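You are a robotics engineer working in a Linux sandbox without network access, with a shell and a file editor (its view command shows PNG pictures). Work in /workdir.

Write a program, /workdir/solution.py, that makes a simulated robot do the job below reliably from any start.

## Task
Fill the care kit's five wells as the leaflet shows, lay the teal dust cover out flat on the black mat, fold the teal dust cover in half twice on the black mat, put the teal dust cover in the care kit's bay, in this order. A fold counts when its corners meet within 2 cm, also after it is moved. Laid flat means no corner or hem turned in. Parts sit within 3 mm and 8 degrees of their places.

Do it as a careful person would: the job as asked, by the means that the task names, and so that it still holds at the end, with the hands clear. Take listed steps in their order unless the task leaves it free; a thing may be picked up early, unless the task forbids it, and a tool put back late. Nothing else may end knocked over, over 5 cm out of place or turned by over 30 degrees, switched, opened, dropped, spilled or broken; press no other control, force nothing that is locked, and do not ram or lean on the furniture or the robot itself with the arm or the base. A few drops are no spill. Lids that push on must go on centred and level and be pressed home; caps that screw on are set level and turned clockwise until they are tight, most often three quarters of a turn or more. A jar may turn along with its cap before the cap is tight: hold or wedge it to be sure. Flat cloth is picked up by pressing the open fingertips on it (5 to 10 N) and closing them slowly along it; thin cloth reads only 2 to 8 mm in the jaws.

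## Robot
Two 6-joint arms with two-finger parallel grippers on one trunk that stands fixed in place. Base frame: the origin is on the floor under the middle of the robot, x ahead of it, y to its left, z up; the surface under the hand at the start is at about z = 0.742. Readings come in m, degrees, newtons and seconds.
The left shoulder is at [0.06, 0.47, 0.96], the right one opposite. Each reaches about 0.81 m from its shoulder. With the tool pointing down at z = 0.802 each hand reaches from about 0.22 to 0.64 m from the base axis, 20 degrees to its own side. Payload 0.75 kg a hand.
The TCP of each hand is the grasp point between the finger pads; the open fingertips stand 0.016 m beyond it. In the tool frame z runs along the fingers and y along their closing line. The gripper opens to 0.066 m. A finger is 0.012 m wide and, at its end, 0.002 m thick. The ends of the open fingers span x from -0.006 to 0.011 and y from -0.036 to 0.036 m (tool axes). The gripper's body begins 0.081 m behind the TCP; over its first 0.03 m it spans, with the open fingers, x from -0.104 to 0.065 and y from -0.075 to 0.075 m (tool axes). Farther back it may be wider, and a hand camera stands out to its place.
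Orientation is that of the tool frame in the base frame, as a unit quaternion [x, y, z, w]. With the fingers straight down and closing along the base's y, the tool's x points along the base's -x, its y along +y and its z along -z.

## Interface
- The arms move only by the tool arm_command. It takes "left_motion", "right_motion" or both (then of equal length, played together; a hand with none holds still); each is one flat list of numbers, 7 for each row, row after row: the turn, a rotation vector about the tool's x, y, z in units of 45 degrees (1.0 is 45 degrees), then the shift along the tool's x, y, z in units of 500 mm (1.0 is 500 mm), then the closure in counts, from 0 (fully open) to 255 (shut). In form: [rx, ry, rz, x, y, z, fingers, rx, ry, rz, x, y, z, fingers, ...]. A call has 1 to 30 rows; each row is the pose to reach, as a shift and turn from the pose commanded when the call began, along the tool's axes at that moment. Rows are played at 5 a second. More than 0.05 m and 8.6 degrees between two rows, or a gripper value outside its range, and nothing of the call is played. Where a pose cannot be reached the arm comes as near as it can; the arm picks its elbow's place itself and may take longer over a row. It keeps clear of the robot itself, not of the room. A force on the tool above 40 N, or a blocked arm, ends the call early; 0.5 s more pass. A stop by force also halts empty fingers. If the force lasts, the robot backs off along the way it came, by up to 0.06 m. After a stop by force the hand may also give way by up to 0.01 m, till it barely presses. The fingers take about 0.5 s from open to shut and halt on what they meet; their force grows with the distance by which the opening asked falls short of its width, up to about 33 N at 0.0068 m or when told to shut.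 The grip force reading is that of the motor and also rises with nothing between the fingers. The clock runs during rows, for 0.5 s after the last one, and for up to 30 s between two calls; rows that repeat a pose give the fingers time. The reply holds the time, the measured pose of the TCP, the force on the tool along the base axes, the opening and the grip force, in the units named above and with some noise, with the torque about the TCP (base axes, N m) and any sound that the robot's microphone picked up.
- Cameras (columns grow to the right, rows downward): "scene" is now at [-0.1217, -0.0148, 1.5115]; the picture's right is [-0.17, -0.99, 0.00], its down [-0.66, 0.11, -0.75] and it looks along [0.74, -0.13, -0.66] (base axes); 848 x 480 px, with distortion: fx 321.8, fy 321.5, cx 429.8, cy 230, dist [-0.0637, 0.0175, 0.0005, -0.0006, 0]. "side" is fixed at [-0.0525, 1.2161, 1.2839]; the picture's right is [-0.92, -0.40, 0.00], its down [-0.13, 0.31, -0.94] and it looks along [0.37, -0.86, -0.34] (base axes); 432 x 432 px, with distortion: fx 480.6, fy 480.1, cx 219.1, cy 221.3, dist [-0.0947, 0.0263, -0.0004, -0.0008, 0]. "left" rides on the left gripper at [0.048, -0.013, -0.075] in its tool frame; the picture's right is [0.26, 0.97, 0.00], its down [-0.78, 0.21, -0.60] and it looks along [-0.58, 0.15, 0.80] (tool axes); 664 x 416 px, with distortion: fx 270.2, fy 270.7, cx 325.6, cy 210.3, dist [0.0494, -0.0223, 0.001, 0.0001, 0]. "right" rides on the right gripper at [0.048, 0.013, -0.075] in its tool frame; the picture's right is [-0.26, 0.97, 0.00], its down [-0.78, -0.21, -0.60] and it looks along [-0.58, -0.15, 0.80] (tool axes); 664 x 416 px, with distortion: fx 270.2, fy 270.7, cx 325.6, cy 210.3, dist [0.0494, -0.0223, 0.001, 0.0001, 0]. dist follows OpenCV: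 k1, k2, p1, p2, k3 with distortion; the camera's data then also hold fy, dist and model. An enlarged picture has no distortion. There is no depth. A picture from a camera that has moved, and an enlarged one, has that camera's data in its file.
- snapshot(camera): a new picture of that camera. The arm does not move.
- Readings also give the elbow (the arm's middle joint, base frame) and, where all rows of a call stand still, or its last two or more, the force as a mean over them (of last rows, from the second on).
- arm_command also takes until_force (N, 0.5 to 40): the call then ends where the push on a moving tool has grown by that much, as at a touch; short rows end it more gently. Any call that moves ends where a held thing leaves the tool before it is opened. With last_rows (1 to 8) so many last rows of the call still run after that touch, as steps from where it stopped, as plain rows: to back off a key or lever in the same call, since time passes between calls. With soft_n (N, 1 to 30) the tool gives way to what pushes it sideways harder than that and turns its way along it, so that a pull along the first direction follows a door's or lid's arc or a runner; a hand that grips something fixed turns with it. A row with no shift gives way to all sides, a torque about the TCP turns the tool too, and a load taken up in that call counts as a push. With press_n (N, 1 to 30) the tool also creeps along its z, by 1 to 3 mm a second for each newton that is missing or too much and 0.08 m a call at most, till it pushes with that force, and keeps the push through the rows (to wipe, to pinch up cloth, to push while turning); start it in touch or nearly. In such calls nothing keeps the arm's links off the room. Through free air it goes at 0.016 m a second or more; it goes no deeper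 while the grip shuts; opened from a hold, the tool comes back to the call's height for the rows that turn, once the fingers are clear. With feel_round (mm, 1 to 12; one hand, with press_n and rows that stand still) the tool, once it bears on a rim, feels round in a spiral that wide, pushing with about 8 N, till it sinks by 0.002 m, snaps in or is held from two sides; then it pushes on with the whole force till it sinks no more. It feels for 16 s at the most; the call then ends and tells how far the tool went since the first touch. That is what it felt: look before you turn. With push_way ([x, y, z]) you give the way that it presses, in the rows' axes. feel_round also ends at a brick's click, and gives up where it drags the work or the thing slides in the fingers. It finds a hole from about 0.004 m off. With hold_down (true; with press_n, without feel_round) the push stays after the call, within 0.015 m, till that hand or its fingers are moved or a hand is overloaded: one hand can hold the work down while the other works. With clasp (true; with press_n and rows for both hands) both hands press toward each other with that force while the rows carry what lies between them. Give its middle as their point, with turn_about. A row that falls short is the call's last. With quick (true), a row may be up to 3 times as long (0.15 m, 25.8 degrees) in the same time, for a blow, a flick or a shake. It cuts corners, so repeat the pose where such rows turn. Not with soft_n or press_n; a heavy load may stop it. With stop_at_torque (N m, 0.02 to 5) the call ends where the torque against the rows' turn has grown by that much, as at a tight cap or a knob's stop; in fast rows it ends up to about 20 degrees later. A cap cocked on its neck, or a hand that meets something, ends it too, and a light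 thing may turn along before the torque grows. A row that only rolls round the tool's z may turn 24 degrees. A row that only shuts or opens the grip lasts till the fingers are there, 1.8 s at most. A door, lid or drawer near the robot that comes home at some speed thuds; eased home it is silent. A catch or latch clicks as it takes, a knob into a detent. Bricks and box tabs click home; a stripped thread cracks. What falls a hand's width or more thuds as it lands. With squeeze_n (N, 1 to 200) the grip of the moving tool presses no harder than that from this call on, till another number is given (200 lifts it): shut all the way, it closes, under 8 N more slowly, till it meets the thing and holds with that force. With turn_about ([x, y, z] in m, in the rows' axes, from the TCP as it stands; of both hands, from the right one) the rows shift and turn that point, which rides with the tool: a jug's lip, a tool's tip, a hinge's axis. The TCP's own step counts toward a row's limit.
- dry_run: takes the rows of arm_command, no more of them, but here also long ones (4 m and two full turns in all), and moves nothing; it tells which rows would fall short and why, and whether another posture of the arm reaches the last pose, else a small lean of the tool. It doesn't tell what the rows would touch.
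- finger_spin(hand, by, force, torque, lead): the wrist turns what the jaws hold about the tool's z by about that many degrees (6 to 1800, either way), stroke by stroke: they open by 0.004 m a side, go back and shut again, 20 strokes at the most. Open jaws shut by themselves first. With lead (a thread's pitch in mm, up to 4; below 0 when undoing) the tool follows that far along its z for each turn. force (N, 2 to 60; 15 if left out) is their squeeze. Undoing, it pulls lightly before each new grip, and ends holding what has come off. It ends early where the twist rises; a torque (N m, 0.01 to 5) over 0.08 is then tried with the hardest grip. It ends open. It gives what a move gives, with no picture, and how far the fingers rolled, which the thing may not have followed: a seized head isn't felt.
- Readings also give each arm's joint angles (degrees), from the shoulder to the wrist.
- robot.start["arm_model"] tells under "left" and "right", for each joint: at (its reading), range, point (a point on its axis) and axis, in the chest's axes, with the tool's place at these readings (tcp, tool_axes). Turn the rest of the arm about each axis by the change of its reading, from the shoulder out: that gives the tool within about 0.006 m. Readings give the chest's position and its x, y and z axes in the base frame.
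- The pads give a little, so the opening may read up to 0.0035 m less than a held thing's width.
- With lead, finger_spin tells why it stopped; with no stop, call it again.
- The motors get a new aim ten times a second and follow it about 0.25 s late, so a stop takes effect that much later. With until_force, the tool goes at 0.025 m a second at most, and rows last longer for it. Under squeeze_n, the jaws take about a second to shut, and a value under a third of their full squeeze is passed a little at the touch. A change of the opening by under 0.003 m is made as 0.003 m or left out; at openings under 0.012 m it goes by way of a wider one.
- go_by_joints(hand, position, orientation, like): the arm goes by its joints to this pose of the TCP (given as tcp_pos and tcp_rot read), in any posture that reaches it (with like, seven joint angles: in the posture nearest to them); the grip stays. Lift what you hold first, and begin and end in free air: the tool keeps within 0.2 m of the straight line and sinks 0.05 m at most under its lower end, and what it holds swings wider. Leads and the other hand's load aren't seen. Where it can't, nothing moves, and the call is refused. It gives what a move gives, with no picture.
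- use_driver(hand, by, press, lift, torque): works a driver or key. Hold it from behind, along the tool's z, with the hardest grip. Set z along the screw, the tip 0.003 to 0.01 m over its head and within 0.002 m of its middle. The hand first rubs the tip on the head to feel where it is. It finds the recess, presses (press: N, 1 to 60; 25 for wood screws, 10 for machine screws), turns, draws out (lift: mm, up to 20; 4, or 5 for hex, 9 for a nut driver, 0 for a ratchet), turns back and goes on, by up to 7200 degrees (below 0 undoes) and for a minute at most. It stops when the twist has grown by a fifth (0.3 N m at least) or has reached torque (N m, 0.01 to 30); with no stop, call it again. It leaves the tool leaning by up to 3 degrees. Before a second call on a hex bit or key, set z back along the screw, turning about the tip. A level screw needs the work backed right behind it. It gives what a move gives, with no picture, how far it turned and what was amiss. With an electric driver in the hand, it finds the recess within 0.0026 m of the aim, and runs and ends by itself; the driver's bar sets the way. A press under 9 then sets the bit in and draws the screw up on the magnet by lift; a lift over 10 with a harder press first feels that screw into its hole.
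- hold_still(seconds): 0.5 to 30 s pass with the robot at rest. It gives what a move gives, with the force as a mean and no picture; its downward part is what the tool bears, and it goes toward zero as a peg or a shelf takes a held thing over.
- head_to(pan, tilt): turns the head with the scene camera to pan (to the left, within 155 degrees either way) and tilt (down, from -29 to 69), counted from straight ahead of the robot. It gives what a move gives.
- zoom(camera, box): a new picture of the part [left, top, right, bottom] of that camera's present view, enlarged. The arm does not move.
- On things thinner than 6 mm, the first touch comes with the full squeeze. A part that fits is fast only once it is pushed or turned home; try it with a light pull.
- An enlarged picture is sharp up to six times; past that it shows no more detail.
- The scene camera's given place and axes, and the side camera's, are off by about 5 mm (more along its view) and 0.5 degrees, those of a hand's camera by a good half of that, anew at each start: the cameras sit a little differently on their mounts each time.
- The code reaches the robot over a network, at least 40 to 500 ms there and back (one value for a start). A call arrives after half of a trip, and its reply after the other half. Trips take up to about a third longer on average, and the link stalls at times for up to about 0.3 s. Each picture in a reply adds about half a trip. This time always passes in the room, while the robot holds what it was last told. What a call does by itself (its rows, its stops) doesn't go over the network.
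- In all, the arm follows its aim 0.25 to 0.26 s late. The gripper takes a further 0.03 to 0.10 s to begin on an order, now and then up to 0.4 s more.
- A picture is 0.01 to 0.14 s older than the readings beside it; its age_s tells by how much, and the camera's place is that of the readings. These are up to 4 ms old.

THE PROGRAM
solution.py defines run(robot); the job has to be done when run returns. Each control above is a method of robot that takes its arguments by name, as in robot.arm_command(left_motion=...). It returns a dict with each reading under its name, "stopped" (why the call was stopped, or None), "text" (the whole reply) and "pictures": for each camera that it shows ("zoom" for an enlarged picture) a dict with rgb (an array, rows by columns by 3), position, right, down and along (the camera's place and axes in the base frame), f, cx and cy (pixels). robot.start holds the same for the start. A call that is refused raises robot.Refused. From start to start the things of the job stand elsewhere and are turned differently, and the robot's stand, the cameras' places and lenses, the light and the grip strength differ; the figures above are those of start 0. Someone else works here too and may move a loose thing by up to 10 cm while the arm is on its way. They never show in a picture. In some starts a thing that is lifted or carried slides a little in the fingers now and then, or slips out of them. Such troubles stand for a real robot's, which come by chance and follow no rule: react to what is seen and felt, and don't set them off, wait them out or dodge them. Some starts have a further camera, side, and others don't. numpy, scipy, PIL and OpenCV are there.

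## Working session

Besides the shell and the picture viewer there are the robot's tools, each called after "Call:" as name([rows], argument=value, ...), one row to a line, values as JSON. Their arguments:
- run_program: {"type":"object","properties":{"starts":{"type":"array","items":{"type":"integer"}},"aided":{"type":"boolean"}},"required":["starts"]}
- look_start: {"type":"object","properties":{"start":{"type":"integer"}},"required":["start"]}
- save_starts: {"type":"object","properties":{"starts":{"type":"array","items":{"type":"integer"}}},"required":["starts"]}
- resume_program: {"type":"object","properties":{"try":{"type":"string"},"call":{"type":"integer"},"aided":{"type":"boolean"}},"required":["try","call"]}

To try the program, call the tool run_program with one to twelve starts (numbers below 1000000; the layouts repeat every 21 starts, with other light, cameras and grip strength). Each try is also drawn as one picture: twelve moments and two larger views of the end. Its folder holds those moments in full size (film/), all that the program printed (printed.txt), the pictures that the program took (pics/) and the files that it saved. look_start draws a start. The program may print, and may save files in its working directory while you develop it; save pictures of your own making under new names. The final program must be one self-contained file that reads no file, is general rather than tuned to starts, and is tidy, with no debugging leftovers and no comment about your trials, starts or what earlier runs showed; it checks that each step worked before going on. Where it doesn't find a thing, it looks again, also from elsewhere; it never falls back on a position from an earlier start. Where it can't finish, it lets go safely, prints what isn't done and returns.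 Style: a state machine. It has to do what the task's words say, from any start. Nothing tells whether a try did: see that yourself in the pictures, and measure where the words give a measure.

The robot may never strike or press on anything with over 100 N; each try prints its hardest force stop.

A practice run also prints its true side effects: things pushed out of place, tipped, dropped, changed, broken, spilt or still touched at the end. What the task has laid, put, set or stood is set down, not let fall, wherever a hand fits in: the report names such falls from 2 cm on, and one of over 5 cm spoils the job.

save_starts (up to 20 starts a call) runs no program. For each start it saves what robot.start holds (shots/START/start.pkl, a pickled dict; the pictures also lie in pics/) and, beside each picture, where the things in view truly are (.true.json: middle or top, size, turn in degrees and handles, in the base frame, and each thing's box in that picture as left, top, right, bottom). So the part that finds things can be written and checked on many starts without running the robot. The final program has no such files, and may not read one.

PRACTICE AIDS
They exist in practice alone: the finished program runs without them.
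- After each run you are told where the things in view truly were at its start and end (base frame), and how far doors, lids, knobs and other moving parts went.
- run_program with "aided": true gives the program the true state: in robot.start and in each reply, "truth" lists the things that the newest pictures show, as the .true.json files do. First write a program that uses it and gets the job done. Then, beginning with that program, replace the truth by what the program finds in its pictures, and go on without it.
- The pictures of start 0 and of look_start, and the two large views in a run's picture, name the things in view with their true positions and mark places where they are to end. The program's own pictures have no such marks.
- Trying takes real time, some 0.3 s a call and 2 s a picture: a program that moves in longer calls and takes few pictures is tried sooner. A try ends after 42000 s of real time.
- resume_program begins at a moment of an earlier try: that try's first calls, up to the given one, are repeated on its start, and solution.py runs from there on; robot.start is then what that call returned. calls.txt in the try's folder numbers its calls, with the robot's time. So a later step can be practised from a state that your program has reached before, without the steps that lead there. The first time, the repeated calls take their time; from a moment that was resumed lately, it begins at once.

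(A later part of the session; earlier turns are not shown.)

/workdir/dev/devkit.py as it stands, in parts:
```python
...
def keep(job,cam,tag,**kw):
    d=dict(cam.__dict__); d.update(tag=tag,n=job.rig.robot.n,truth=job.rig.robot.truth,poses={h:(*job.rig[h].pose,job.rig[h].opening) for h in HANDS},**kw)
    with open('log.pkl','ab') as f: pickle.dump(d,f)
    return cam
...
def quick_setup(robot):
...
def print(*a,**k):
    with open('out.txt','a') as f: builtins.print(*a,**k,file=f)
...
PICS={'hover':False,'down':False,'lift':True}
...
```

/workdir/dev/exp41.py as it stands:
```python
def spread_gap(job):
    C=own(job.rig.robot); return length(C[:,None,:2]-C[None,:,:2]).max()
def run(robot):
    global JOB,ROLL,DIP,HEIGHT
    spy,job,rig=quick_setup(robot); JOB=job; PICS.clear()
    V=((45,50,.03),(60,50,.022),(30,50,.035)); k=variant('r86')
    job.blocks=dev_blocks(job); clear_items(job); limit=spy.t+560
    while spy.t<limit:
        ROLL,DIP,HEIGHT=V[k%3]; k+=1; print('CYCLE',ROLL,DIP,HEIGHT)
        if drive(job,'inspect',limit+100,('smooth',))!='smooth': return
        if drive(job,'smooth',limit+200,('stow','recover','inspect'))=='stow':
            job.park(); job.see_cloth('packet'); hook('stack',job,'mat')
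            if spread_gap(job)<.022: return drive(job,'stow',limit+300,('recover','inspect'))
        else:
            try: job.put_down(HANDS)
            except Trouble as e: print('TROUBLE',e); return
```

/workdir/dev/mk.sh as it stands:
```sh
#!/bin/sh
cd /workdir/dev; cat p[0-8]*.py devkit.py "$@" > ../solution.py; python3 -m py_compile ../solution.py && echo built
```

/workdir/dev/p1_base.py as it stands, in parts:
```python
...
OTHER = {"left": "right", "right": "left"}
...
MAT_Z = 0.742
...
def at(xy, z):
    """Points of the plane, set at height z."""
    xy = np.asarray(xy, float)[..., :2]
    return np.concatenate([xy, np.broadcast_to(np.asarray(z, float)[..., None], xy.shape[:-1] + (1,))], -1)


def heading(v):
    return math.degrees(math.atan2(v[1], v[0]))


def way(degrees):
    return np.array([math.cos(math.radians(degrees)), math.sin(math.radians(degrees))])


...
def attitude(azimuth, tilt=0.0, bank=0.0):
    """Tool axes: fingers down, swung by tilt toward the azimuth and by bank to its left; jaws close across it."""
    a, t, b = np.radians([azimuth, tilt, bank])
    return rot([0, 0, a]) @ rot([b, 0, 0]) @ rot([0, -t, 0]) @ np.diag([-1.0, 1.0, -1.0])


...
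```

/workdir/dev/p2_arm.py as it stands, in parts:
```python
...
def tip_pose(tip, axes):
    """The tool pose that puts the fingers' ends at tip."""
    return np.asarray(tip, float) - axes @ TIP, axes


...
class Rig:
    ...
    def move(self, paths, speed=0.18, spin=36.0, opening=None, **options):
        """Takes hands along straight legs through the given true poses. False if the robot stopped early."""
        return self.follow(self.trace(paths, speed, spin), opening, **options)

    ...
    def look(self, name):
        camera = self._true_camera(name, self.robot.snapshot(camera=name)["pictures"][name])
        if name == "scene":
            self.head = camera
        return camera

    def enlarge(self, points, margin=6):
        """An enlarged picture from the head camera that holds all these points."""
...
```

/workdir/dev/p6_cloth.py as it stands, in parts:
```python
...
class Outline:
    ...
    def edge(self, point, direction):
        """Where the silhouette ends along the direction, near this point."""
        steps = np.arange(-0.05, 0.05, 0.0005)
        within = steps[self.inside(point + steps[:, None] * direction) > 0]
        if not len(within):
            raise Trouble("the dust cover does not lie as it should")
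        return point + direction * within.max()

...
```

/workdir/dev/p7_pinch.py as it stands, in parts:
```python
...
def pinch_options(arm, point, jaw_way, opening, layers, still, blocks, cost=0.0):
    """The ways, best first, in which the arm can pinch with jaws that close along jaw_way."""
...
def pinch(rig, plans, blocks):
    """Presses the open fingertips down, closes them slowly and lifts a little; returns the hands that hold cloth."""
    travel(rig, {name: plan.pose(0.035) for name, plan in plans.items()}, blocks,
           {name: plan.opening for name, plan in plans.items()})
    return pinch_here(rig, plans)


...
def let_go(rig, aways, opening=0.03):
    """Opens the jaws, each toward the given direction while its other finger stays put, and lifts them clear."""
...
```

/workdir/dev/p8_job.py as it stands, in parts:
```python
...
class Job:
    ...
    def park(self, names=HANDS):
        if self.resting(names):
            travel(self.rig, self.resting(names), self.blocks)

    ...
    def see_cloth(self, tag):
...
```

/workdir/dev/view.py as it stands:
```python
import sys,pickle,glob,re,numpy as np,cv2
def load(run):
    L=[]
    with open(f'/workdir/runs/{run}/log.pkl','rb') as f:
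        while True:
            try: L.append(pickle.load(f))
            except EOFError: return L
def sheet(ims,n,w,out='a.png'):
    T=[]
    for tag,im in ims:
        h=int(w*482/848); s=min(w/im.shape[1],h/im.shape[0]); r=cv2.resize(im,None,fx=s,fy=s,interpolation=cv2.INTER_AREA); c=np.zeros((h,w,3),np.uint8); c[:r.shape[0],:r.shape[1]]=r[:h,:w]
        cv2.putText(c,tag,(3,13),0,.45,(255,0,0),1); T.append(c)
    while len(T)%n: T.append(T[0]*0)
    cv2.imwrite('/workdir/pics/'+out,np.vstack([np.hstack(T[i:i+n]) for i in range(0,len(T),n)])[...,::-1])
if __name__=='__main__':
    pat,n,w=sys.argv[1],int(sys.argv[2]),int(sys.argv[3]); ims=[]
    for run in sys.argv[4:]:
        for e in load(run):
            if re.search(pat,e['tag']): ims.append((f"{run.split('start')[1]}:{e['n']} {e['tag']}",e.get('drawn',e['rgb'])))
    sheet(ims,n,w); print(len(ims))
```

View /workdir/pics/a.png

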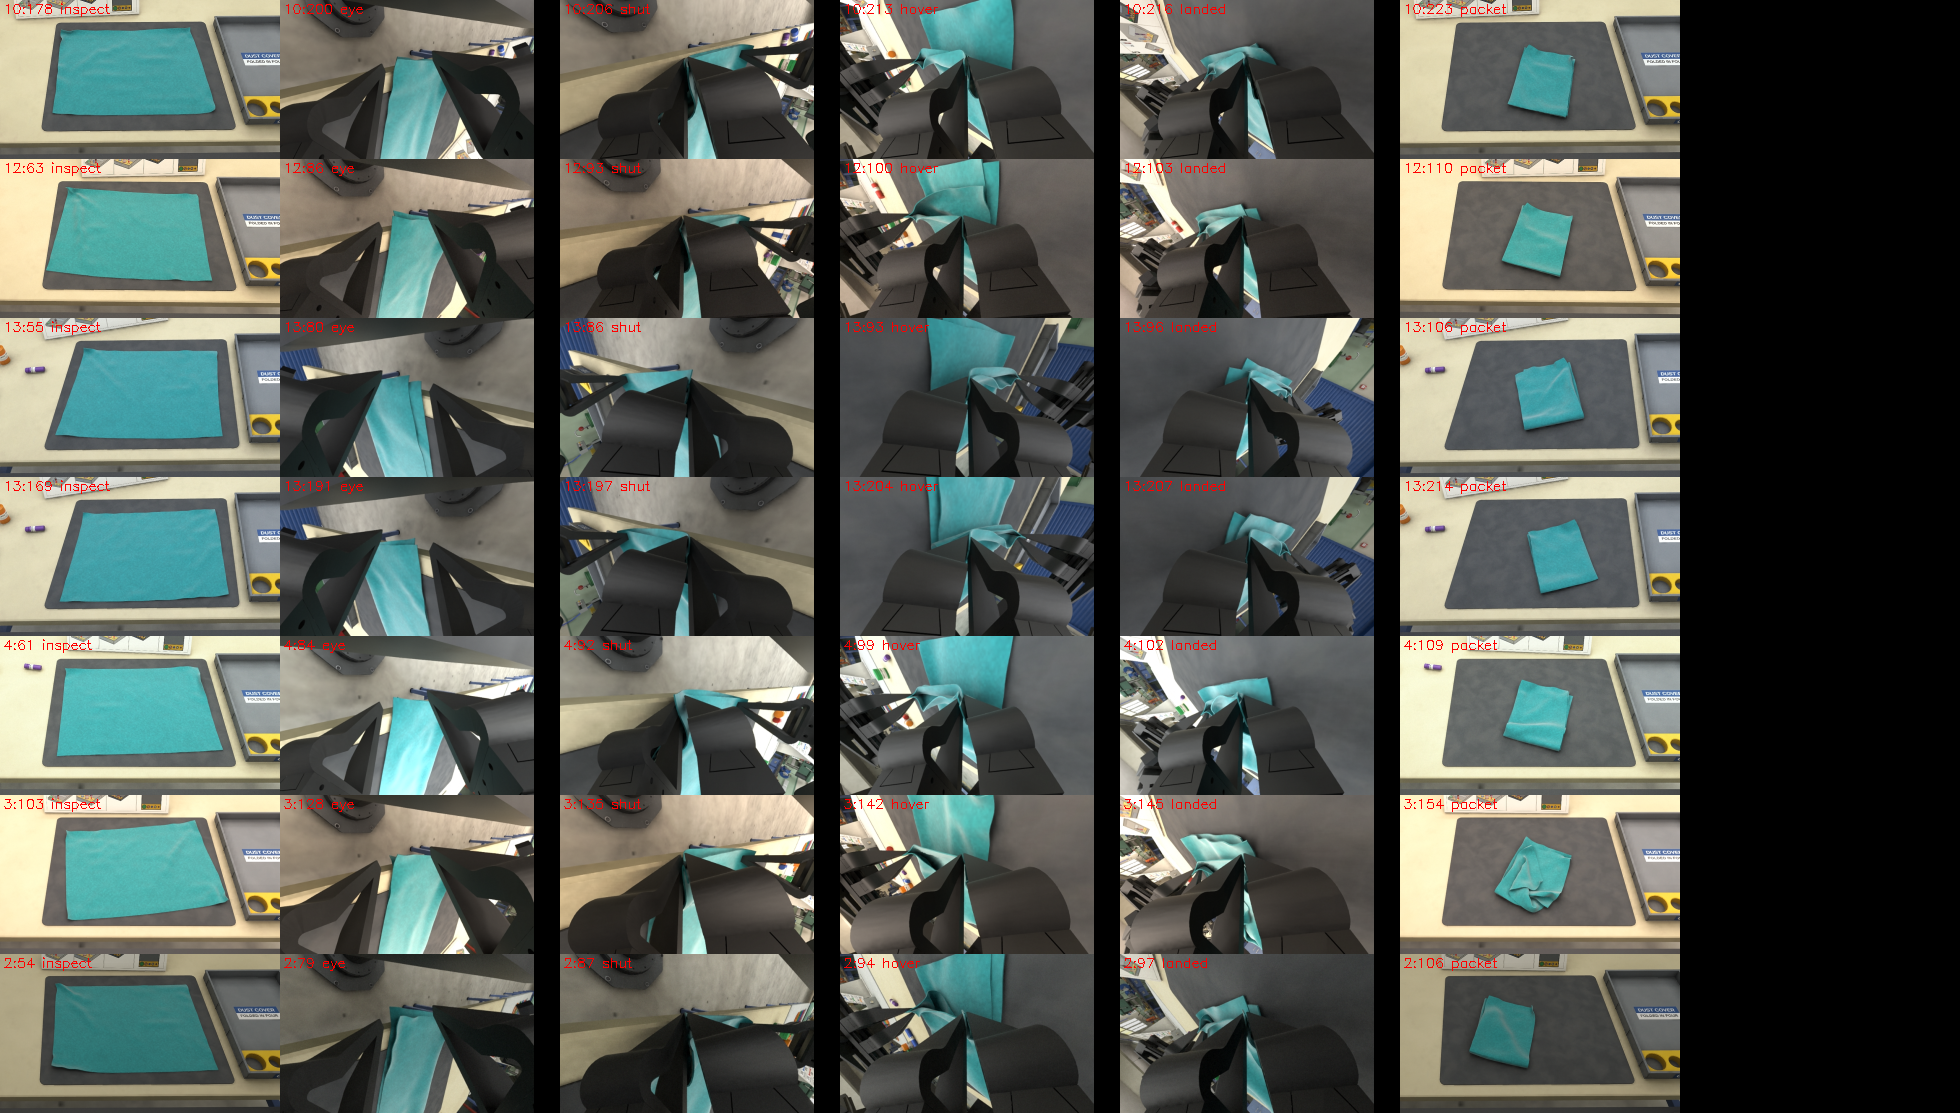

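```bash
cd /workdir/runs; for d in 2 3 4 6 10 12 13 16; do echo "== $d"; grep -E '^F (near|under|shut|top|hover)|direction' 086_start$d/out.txt | sed -E 's/, /,/g; s/^(F [a-z]+ +\[\[[^]]*\],\[[^]]*\]).*w/\1 w/' | tr '\n' ' '; echo; done; cd ../dev; python3 - <<'E'
from view import *
ims=[]
for r in ('10','12','13','4','3','2'):
    L=load('086_start'+r)
    for t in ('under',):
        e=[e for e in L if e['tag']==t][-1]; ims.append((f"{r}:{e['n']} {t}",e['rgb'][40:300,100:560]))
for r in ('10','12','13'):
    L=load('086_start'+r); e=[e for e in L if e['tag']=='bay'][-1]; ims.append((r,e['rgb']))
sheet(ims,3,520)
E
```

```text
== 2
F near     [[5,-3,-15],[15,-2,12] w [2.5,39.8]    direction -114 F under    [[10,9,-1],[15,25,48] w [2.5,51.0] F shut     [[-4,1,3],[18,17,37] w [2.5,2.0] F top      [[-4,-4,247],[49,-6,170] w [2.5,2.2] F hover    [[8,-1,43],[-38,-51,3] w [2.5,2.2] 
== 3
F near     [[6,-1,7],[12,-6,-19] w [2.3,40.0]    direction -110 F under    [[26,12,49],[19,16,-1] w [2.3,49.0] F shut     [[14,10,27],[20,-4,-1] w [2.3,3.7] F top      [[17,21,250],[-62,-118,127] w [2.3,2.1] F hover    [[-23,19,42],[-116,-79,43] w [2.3,1.8] 
== 4
F near     [[2,-1,-6],[2,-8,-5] w [2.4,40.2]    direction -114 F under    [[-1,35,27],[-2,27,24] w [2.2,49.1] F shut     [[-6,24,24],[-5,19,18] w [2.4,3.8] F top      [[-3,11,270],[-6,4,263] w [2.4,2.7] F hover    [[6,15,63],[10,8,58] w [2.4,3.2] 
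== 6
F near     [[3,-8,-8],[4,-1,-7] w [39.6,2.3]    direction -110 F under    [[16,23,21],[20,30,24] w [51.1,2.3] F shut     [[10,13,24],[10,20,34] w [3.4,2.3] F top      [[7,17,255],[18,29,254] w [2.6,2.2] F hover    [[-8,14,59],[-30,17,54] w [2.7,2.3] 
== 10
F near     [[3,-6,-1],[6,-1,6] w [2.0,40.1]    direction -106 F under    [[17,27,16],[9,30,39] w [2.0,49.0] F shut     [[12,9,22],[-2,23,36] w [2.0,2.7] F top      [[5,15,260],[2,21,275] w [2.0,2.4] F hover    [[-4,12,57],[-9,23,67] w [2.0,2.4] 
== 12
F near     [[2,-8,-11],[11,-1,-4] w [2.5,40.4]    direction -110 F under    [[6,29,16],[7,31,28] w [2.4,49.3] F shut     [[5,18,24],[7,20,28] w [2.4,1.6] F top      [[0,14,270],[12,25,267] w [2.5,1.6] F hover    [[-3,18,63],[28,5,13] w [2.4,1.6] 
== 13
F near     [[5,-25,-11],[15,-1,-6] w [40.3,2.6]    direction -106 F under    [[-7,17,23],[22,23,33] w [49.4,2.3] F shut     [[-13,10,9],[9,15,30] w [2.6,2.3] F top      [[-6,-6,258],[8,21,265] w [2.1,2.3] F hover    [[7,3,48],[-4,20,64] w [2.1,2.1] F near     [[3,-7,-5],[12,0,2] w [40.0,2.3]    direction -106 F under    [[15,21,25],[26,22,34] w [49.1,2.3] F shut     [[4,13,23],[13,13,31] w [2.3,2.3] F top      [[3,12,264],[16,24,259] w [2.1,2.3] F hover    [[-1,13,58],[-24,15,54] w [2.1,2.3] 
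== 16
F near     [[4,-6,-12],[6,-2,-11] w [2.4,40.2]    direction -114 F near     [[3,-3,-8],[8,-8,-18] w [2.4,40.0]    direction -114 
```

View /workdir/pics/a.png

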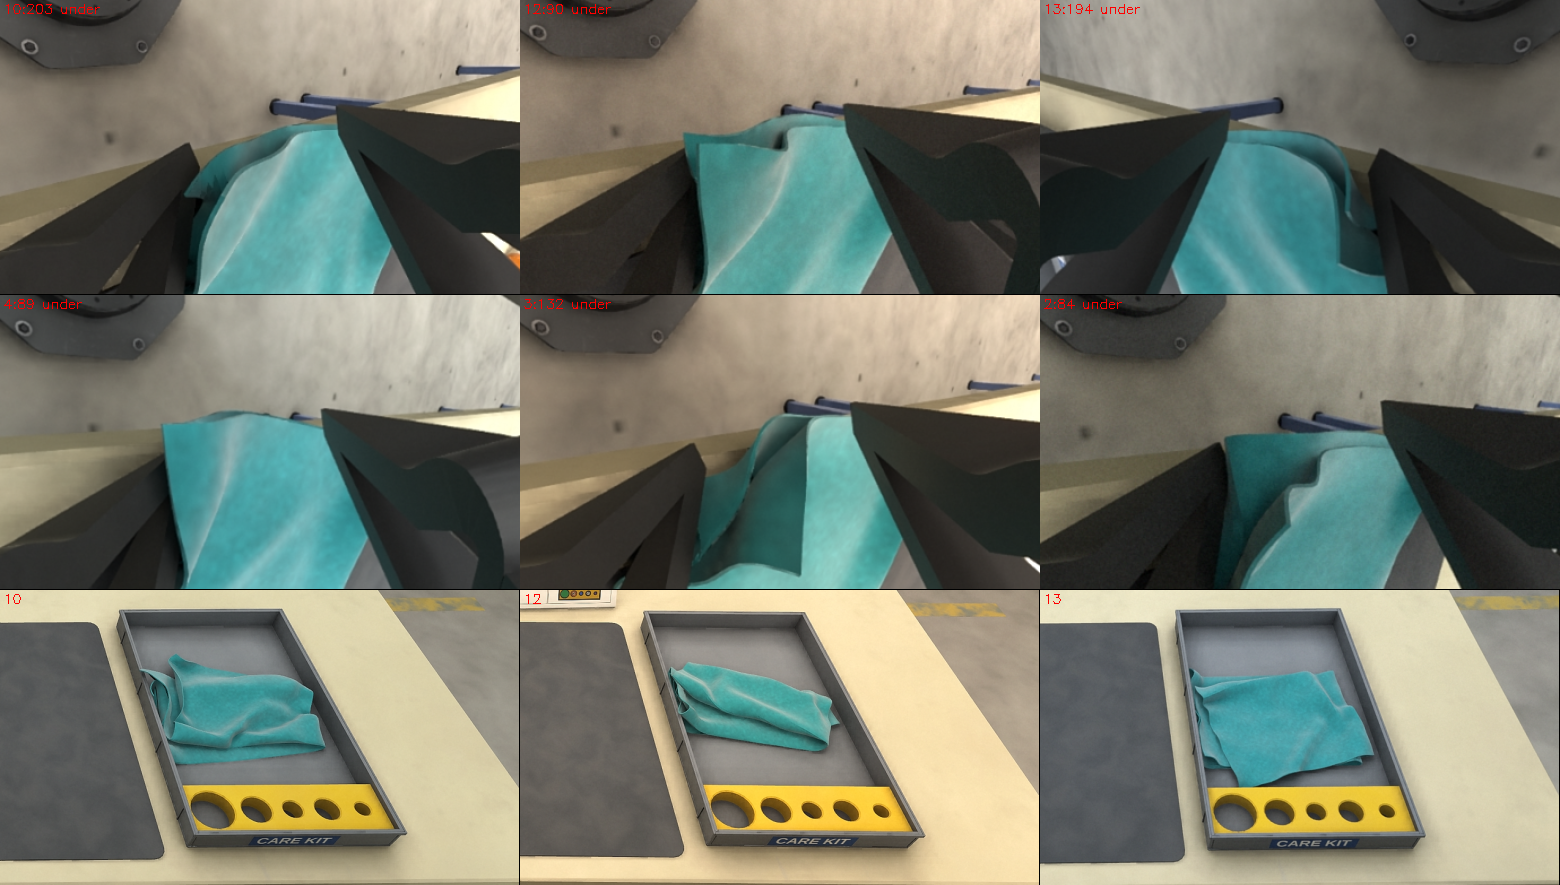

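```bash
cd /workdir/dev
cd ../runs; for d in 10 12 13; do echo "== $d"; sed -n '/STATE stow/,$p' 086_start$d/out.txt | grep -E '^(F|G|==)|PINCH|lift|kit' | sed 's/, /,/g' | cut -c1-190; done; grep -h 'STATE' 086_start2/out.txt | head -14 | tr '\n' ' '; echo;  grep -h 'STATE' 086_start3/out.txt | head -18 | tr '\n' ' '; echo; grep -h 'STATE' 086_start4/out.txt | head -14 | tr '\n' ' '; sed -n 1,60p ../dev/p2_arm.py | grep -n -A6 'TIP =\|def attitude\|def tip_pose'; grep -n -A7 'def attitude\|def tip_pose\|^TIP' ../dev/p1_base.py; grep -n 'TABLE_EDGE' ../dev/p[1-7]*.py
```

```text
== 10
== STATE stow 224 t 580
G packet    n225 t580 top 0.768 rel [[-4,-5,7],[-2,1,15],[5,7,2],[0,-4,6]] max 16 plan 15 sides [10 16 13  4] w [40.1,16.3]
F mat      [[-2,-1,15],[-3,5,7],[1,4,6],[4,-8,2]] w [40.1,16.3]
  kit [ 0.3339 -0.4715] 0.43 [0.93 1.   1.   1.   1.   1.   1.  ] true bay [0.515,-0.475,0.744]
  PINCH right cost 3.16 [ 0.3439 -0.0742] w 0.035 az 272 tilt 0 (0,4) 1
  lift off [ 1.2 -0.7 -0.8] n232 t596.5 r tip [ 0.3544 -0.0745  0.7822]  F [-2.6 -2.  -9.4] w 0.002 bank 6.21 tilt 0.07
G scooped   n232 t596 top 0.797 rel [[1,-5,7],[-12,2,16],[7,7,2],[3,-4,6]] max 24 plan 20 sides [17 24 11  2] w [40.1,2.0]
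F scooped  [[-12,1,16],[2,4,7],[4,3,6],[6,-8,2]] w [40.1,2.0]
G laid      n234 t607 top 0.792 rel [[15,22,38],[60,-46,26],[-50,11,14],[-26,13,37]] max 124 plan 124 sides [ 82 124  33  42] w [40.1,2.0]
F laid     [[-46,61,26],[22,15,38],[13,-26,37],[11,-50,14]] w [40.1,2.0]
G bay       n238 t613 top 0.791 rel [[16,21,38],[60,-45,26],[-51,11,13],[-27,12,36]] max 125 plan 124 sides [ 80 125  33  44] w [40.1,25.2]
F bay      [[-44,61,26],[21,16,38],[12,-27,36],[11,-51,13]] w [40.1,25.2]
== END None 238 613.2
== 12
== STATE stow 111 t 283
G packet    n112 t283 top 0.771 rel [[4,-5,15],[-8,-2,9],[9,10,5],[-4,-3,1]] max 21 plan 21 sides [14 21 19 16] w [39.6,16.3]
F mat      [[5,4,15],[-8,4,9],[7,-12,5],[-4,4,1]] w [39.6,16.3]
  kit [ 0.3238 -0.4791] -0.53 [0.93 1.   1.   1.   1.   1.   0.67] true bay [0.515,-0.475,0.744]
  PINCH right cost 3.32 [ 0.3484 -0.0614] w 0.035 az 273 tilt -10 (0,4) 1
  lift off [ 0.9 -1.3 -0.7] n119 t301.2 r tip [ 0.3587 -0.0623  0.7832]  F [ 4.   6.4 -7.4] w 0.0018 bank 6.78 tilt 9.67
G scooped   n119 t301 top 0.793 rel [[-6,-8,14],[-4,-2,4],[12,11,5],[-2,-2,1]] max 28 plan 26 sides [12 21 20 15] w [39.6,1.8]
F scooped  [[-4,9,14],[-4,3,4],[10,-13,5],[-2,2,1]] w [39.6,1.8]
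G laid      n121 t312 top 0.789 rel [[1,-18,3],[5,6,16],[9,6,27],[-15,5,13]] max 35 plan 28 sides [28 12 28 30] w [39.6,1.9]
F laid     [[-18,1,3],[6,5,16],[6,9,27],[5,-15,13]] w [39.6,1.9]
G bay       n125 t318 top 0.789 rel [[1,-18,3],[4,6,16],[9,6,27],[-15,5,14]] max 35 plan 28 sides [27 12 27 30] w [39.6,24.9]
F bay      [[-18,1,3],[6,4,16],[6,9,27],[5,-15,14]] w [39.6,24.9]
== END None 129 327.0
== 13
== STATE stow 215 t 497
G packet    n216 t497 top 0.771 rel [[-1,0,14],[-8,-1,13],[7,-3,7],[2,5,1]] max 17 plan 15 sides [ 7 16 11 14] w [15.6,39.8]
F mat      [[-1,0,14],[-8,0,13],[6,-5,7],[3,4,1]] w [15.6,39.8]
  kit [ 0.3366 -0.2743] 0.5 [0.97 1.   1.   1.   1.   1.   1.  ] true bay [0.515,-0.275,0.744]
  PINCH right cost 2.98 [0.3512 0.0535] w 0.035 az 287 tilt -10 (0,4) 1
  lift off [ 0.6 -0.7 -0.5] n223 t513.0 r tip [0.3609 0.0554 0.7833]  F [-2.  -2.3 -8.2] w 0.0021 bank 6.50 tilt 9.67
G scooped   n223 t513 top 0.795 rel [[-19,5,7],[0,-4,11],[12,-5,8],[7,4,1]] max 32 plan 32 sides [21 12 12 27] w [15.6,2.1]
F scooped  [[-18,8,7],[-1,-3,11],[11,-7,8],[8,2,1]] w [15.6,2.1]
G laid      n225 t522 top 0.771 rel [[-26,-32,3],[10,9,26],[11,12,25],[5,12,18]] max 62 plan 57 sides [59  3  9 56] w [15.6,2.1]
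F laid     [[-32,26,3],[9,-10,26],[12,-11,25],[12,-5,18]] w [15.6,2.1]
G bay       n229 t528 top 0.771 rel [[-26,-32,3],[10,8,26],[11,12,25],[5,12,17]] max 62 plan 57 sides [59  4 10 56] w [15.6,25.0]
F bay      [[-32,26,3],[8,-10,26],[12,-11,25],[12,-5,17]] w [15.6,25.0]
== END None 233 537.8
== STATE inspect 12 t 30 == STATE pick_up 13 t 30 == STATE trail 19 t 49 == STATE take_tail 22 t 60 == STATE lay_out 29 t 81 == STATE inspect 38 t 101 == STATE lay_out 45 t 130 == STATE inspect 52 t 147 == STATE smooth 54 t 153 == STATE fold_once 60 t 171 == STATE take_corner 73 t 204 == STATE fold_twice 87 t 223 == STATE inspect 106 t 258 == STATE pick_up 107 t 258 
== STATE inspect 13 t 32 == STATE pick_up 14 t 32 == STATE trail 19 t 48 == STATE take_tail 22 t 60 == STATE lay_out 28 t 75 == STATE inspect 40 t 94 == STATE lay_out 47 t 117 == STATE inspect 55 t 133 == STATE lay_out 62 t 153 == STATE inspect 71 t 172 == STATE lay_out 78 t 192 == STATE inspect 86 t 209 == STATE lay_out 93 t 230 == STATE inspect 101 t 246 == STATE smooth 103 t 252 == STATE fold_once 109 t 268 == STATE take_corner 122 t 300 == STATE fold_twice 135 t 315 
== STATE inspect 13 t 39 == STATE pick_up 14 t 39 == STATE trail 20 t 61 == STATE take_tail 23 t 73 == STATE lay_out 29 t 92 == STATE inspect 42 t 118 == STATE lay_out 49 t 147 == STATE inspect 59 t 169 == STATE smooth 61 t 174 == STATE fold_once 67 t 193 == STATE take_corner 80 t 232 == STATE fold_twice 92 t 249 == STATE inspect 110 t 284 == STATE pick_up 111 t 284 23:TIP = np.array([0.003, 0.0, 0.016])  # middle of the fingers' ends, in the tool frame
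24-CAMERA_PLACE = np.array([0.048, 0.0, -0.075])
25-
26-
27-class Trouble(Exception):
28-    """A step did not work."""
29-
30-
--
78:def attitude(azimuth, tilt=0.0, bank=0.0):
79-    """Tool axes: fingers down, swung by tilt toward the azimuth and by bank to its left; jaws close across it."""
80-    a, t, b = np.radians([azimuth, tilt, bank])
81-    return rot([0, 0, a]) @ rot([b, 0, 0]) @ rot([0, -t, 0]) @ np.diag([-1.0, 1.0, -1.0])
82-
83-
84-class Camera:
85-    """One picture, with its lens and pose."""
../dev/p1_base.py:21:TABLE_EDGE = 0.23  # from the middle of the mat toward the robot
```

```bash
cd /workdir/dev
cat > exp42.py <<'E'
class Scoop(Pinch):
    def pose(self,rise=0.0,opening=None):
        w=max(self.opening if opening is None else opening,.004)
        b=min(math.asin(min(self.hp/w,1)),math.radians(self.steep))
        d=self.still*way(self.azimuth+90); pin=self.point+d*self.opening/2
        z=.002*math.sin(b)+w*math.sin(b)/2+.005*abs(math.sin(math.radians(self.tilt)))
        return tip_pose(at(pin-d*w*math.cos(b)/2,self.base+z+rise),attitude(self.azimuth,self.tilt,self.still*math.degrees(b)))
def scoop_plan(job,name,edge,out,bite,hp,steep):
    w=bite+.009
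    for p in pinch_options(job.rig[name],edge-out*(bite-w/2),heading(out),w,(2,0),-1,job.blocks):
        p.__class__=Scoop; p.hp,p.steep=hp,steep; return p
def run(robot):
    global JOB
    spy,job,rig=quick_setup(robot); JOB=job; PICS.clear(); rig.look('scene')
    t=job.turner; h=OTHER[t]; M=rig[h].tip[:2]; along,out=job.along,job.out
    let_go(rig,{h:-out},.04); job.park()
    V=[(t,.09,1,.030,.005,20),(t,.16,1,.030,.008,20),(t,.23,1,.020,.005,20),(t,.30,1,.040,.005,12),(t,.37,1,.020,.008,30),
       (h,.08,-1,.025,.007,20),(h,.15,-1,.025,.011,30),(h,.22,-1,.016,.007,30)]
    for name,s,sg,bite,hp,steep in V:
        cloth=job.see_cloth('strip'); e=cloth.edge(M+s*along+(.145 if sg>0 else 0)*out,sg*out)
        p=scoop_plan(job,name,e,sg*out,bite,hp,steep)
        if p is None: print('no plan'); continue
        pinch(rig,{name:p},job.blocks); print('SCOOP',sg,bite,hp,steep,'tilt',p.tilt,'w',round(rig[name].opening*1e3,1))
        tip=rig[name].tip; keep(job,rig.look(name),'sc'); keep(job,rig.enlarge(np.array([tip+[dx,dy,dz] for dx in(-.07,.07) for dy in(-.09,.09) for dz in(-.04,.01)])),'scH')
        rig.move({name:[tip_pose(at(tip[:2]+sg*out*(bite-.012),MAT_Z+.01),rig[name].pose[1])]},.05)
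        let_go(rig,{name:sg*out},.025); job.park()
E
./mk.sh exp42.py
```

```text
built
```

Call:
resume_program(try="086_start2", call=73, aided=true)

```text
start 2: the program crashed; ended at 220 s after 8 calls; force stops 1, the hardest at 40 N; side effects: none; picture: runs/087_start2/film.png
truly, at the start (base frame, m): small grease tub middle [0.314, 0.096, 0.764], turned -86.0 degrees; oil dropper bottle middle [0.376, 0.255, 0.789], turned -178.0 degrees; spare tap tube middle [0.378, 0.164, 0.784], turned -102.0 degrees; push grease gun middle [0.469, 0.33, 0.789], turned 18.0 degrees; fuse vial middle [0.549, 0.128, 0.768], turned 152.0 degrees; teal dust cover middle [0.489, -0.123, 0.767], its own corners [[0.524, -0.077, 0.743], [0.592, -0.155, 0.743], [0.504, -0.099, 0.806], [0.324, -0.089, 0.743]], 21% lying open; black mat top [0.48, -0.18, 0.742], turned -90.0 degrees; care kit's bay top [0.515, -0.575, 0.744], turned -90.0 degrees; care kit case middle [0.482, -0.575, 0.757], turned -90.0 degrees; care kit leaflet middle [0.801, -0.129, 0.873], turned -92.0 degrees
truly, at the end (base frame, m): small grease tub middle [0.329, 0.293, 0.764], turned -87.0 degrees; oil dropper bottle middle [0.368, 0.301, 0.789], turned -163.0 degrees; spare tap tube middle [0.402, 0.273, 0.751], turned 106.0 degrees; push grease gun middle [0.469, 0.33, 0.789], turned 18.0 degrees; fuse vial middle [0.564, 0.285, 0.748], turned 152.0 degrees; teal dust cover middle [0.451, -0.127, 0.745], its own corners [[0.66, -0.225, 0.743], [0.645, -0.235, 0.744], [0.223, -0.149, 0.723], [0.23, -0.152, 0.754]], 49% lying open; black mat top [0.48, -0.18, 0.742], turned -90.0 degrees; care kit's bay top [0.515, -0.575, 0.744], turned -90.0 degrees; care kit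 leaflet middle [0.801, -0.129, 0.873], turned -92.0 degrees
Traceback (most recent call last):
  File "solution.py", line 2491, in run
    let_go(rig,{h:-out},.04); job.park()
                              ~~~~~~~~^^
  File "solution.py", line 1646, in park
    travel(self.rig, self.resting(names), self.blocks)
    ~~~~~~^^^^^^^^^^^^^^^^^^^^^^^^^^^^^^^^^^^^^^^^^^^^
  File "solution.py", line 815, in travel
    raise Trouble(f"the hand was stopped on its way: {rig.stopped}")
<run_path>.Trouble: the hand was stopped on its way: stopped in row 3 (right hand): the force on the tool passed its limit at 40 N (the readings are from after the stop); the commanded pose is now the measured one
```

```bash
cd /workdir/dev && wc -l p*.py devkit.py exp42.py exp41.py && cat mk.sh && cat exp42.py
```

```text
   168 p1_base.py
   330 p2_arm.py
   181 p3_survey.py
   138 p4_plan.py
   238 p5_items.py
   165 p6_cloth.py
   119 p7_moves.py
   231 p7_pinch.py
   699 p8_job.py
    12 pk.py
   206 devkit.py
    26 exp42.py
    16 exp41.py
  2529 total
#!/bin/sh
cd /workdir/dev; cat p[0-8]*.py devkit.py "$@" > ../solution.py; python3 -m py_compile ../solution.py && echo built
class Scoop(Pinch):
    def pose(self,rise=0.0,opening=None):
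        w=max(self.opening if opening is None else opening,.004)
        b=min(math.asin(min(self.hp/w,1)),math.radians(self.steep))
        d=self.still*way(self.azimuth+90); pin=self.point+d*self.opening/2
        z=.002*math.sin(b)+w*math.sin(b)/2+.005*abs(math.sin(math.radians(self.tilt)))
        return tip_pose(at(pin-d*w*math.cos(b)/2,self.base+z+rise),attitude(self.azimuth,self.tilt,self.still*math.degrees(b)))
def scoop_plan(job,name,edge,out,bite,hp,steep):
    w=bite+.009
    for p in pinch_options(job.rig[name],edge-out*(bite-w/2),heading(out),w,(2,0),-1,job.blocks):
        p.__class__=Scoop; p.hp,p.steep=hp,steep; return p
def run(robot):
    global JOB
    spy,job,rig=quick_setup(robot); JOB=job; PICS.clear(); rig.look('scene')
    t=job.turner; h=OTHER[t]; M=rig[h].tip[:2]; along,out=job.along,job.out
    let_go(rig,{h:-out},.04); job.park()
    V=[(t,.09,1,.030,.005,20),(t,.16,1,.030,.008,20),(t,.23,1,.020,.005,20),(t,.30,1,.040,.005,12),(t,.37,1,.020,.008,30),
       (h,.08,-1,.025,.007,20),(h,.15,-1,.025,.011,30),(h,.22,-1,.016,.007,30)]
    for name,s,sg,bite,hp,steep in V:
        cloth=job.see_cloth('strip'); e=cloth.edge(M+s*along+(.145 if sg>0 else 0)*out,sg*out)
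        p=scoop_plan(job,name,e,sg*out,bite,hp,steep)
        if p is None: print('no plan'); continue
        pinch(rig,{name:p},job.blocks); print('SCOOP',sg,bite,hp,steep,'tilt',p.tilt,'w',round(rig[name].opening*1e3,1))
        tip=rig[name].tip; keep(job,rig.look(name),'sc'); keep(job,rig.enlarge(np.array([tip+[dx,dy,dz] for dx in(-.07,.07) for dy in(-.09,.09) for dz in(-.04,.01)])),'scH')
        rig.move({name:[tip_pose(at(tip[:2]+sg*out*(bite-.012),MAT_Z+.01),rig[name].pose[1])]},.05)
        let_go(rig,{name:sg*out},.025); job.park()
```

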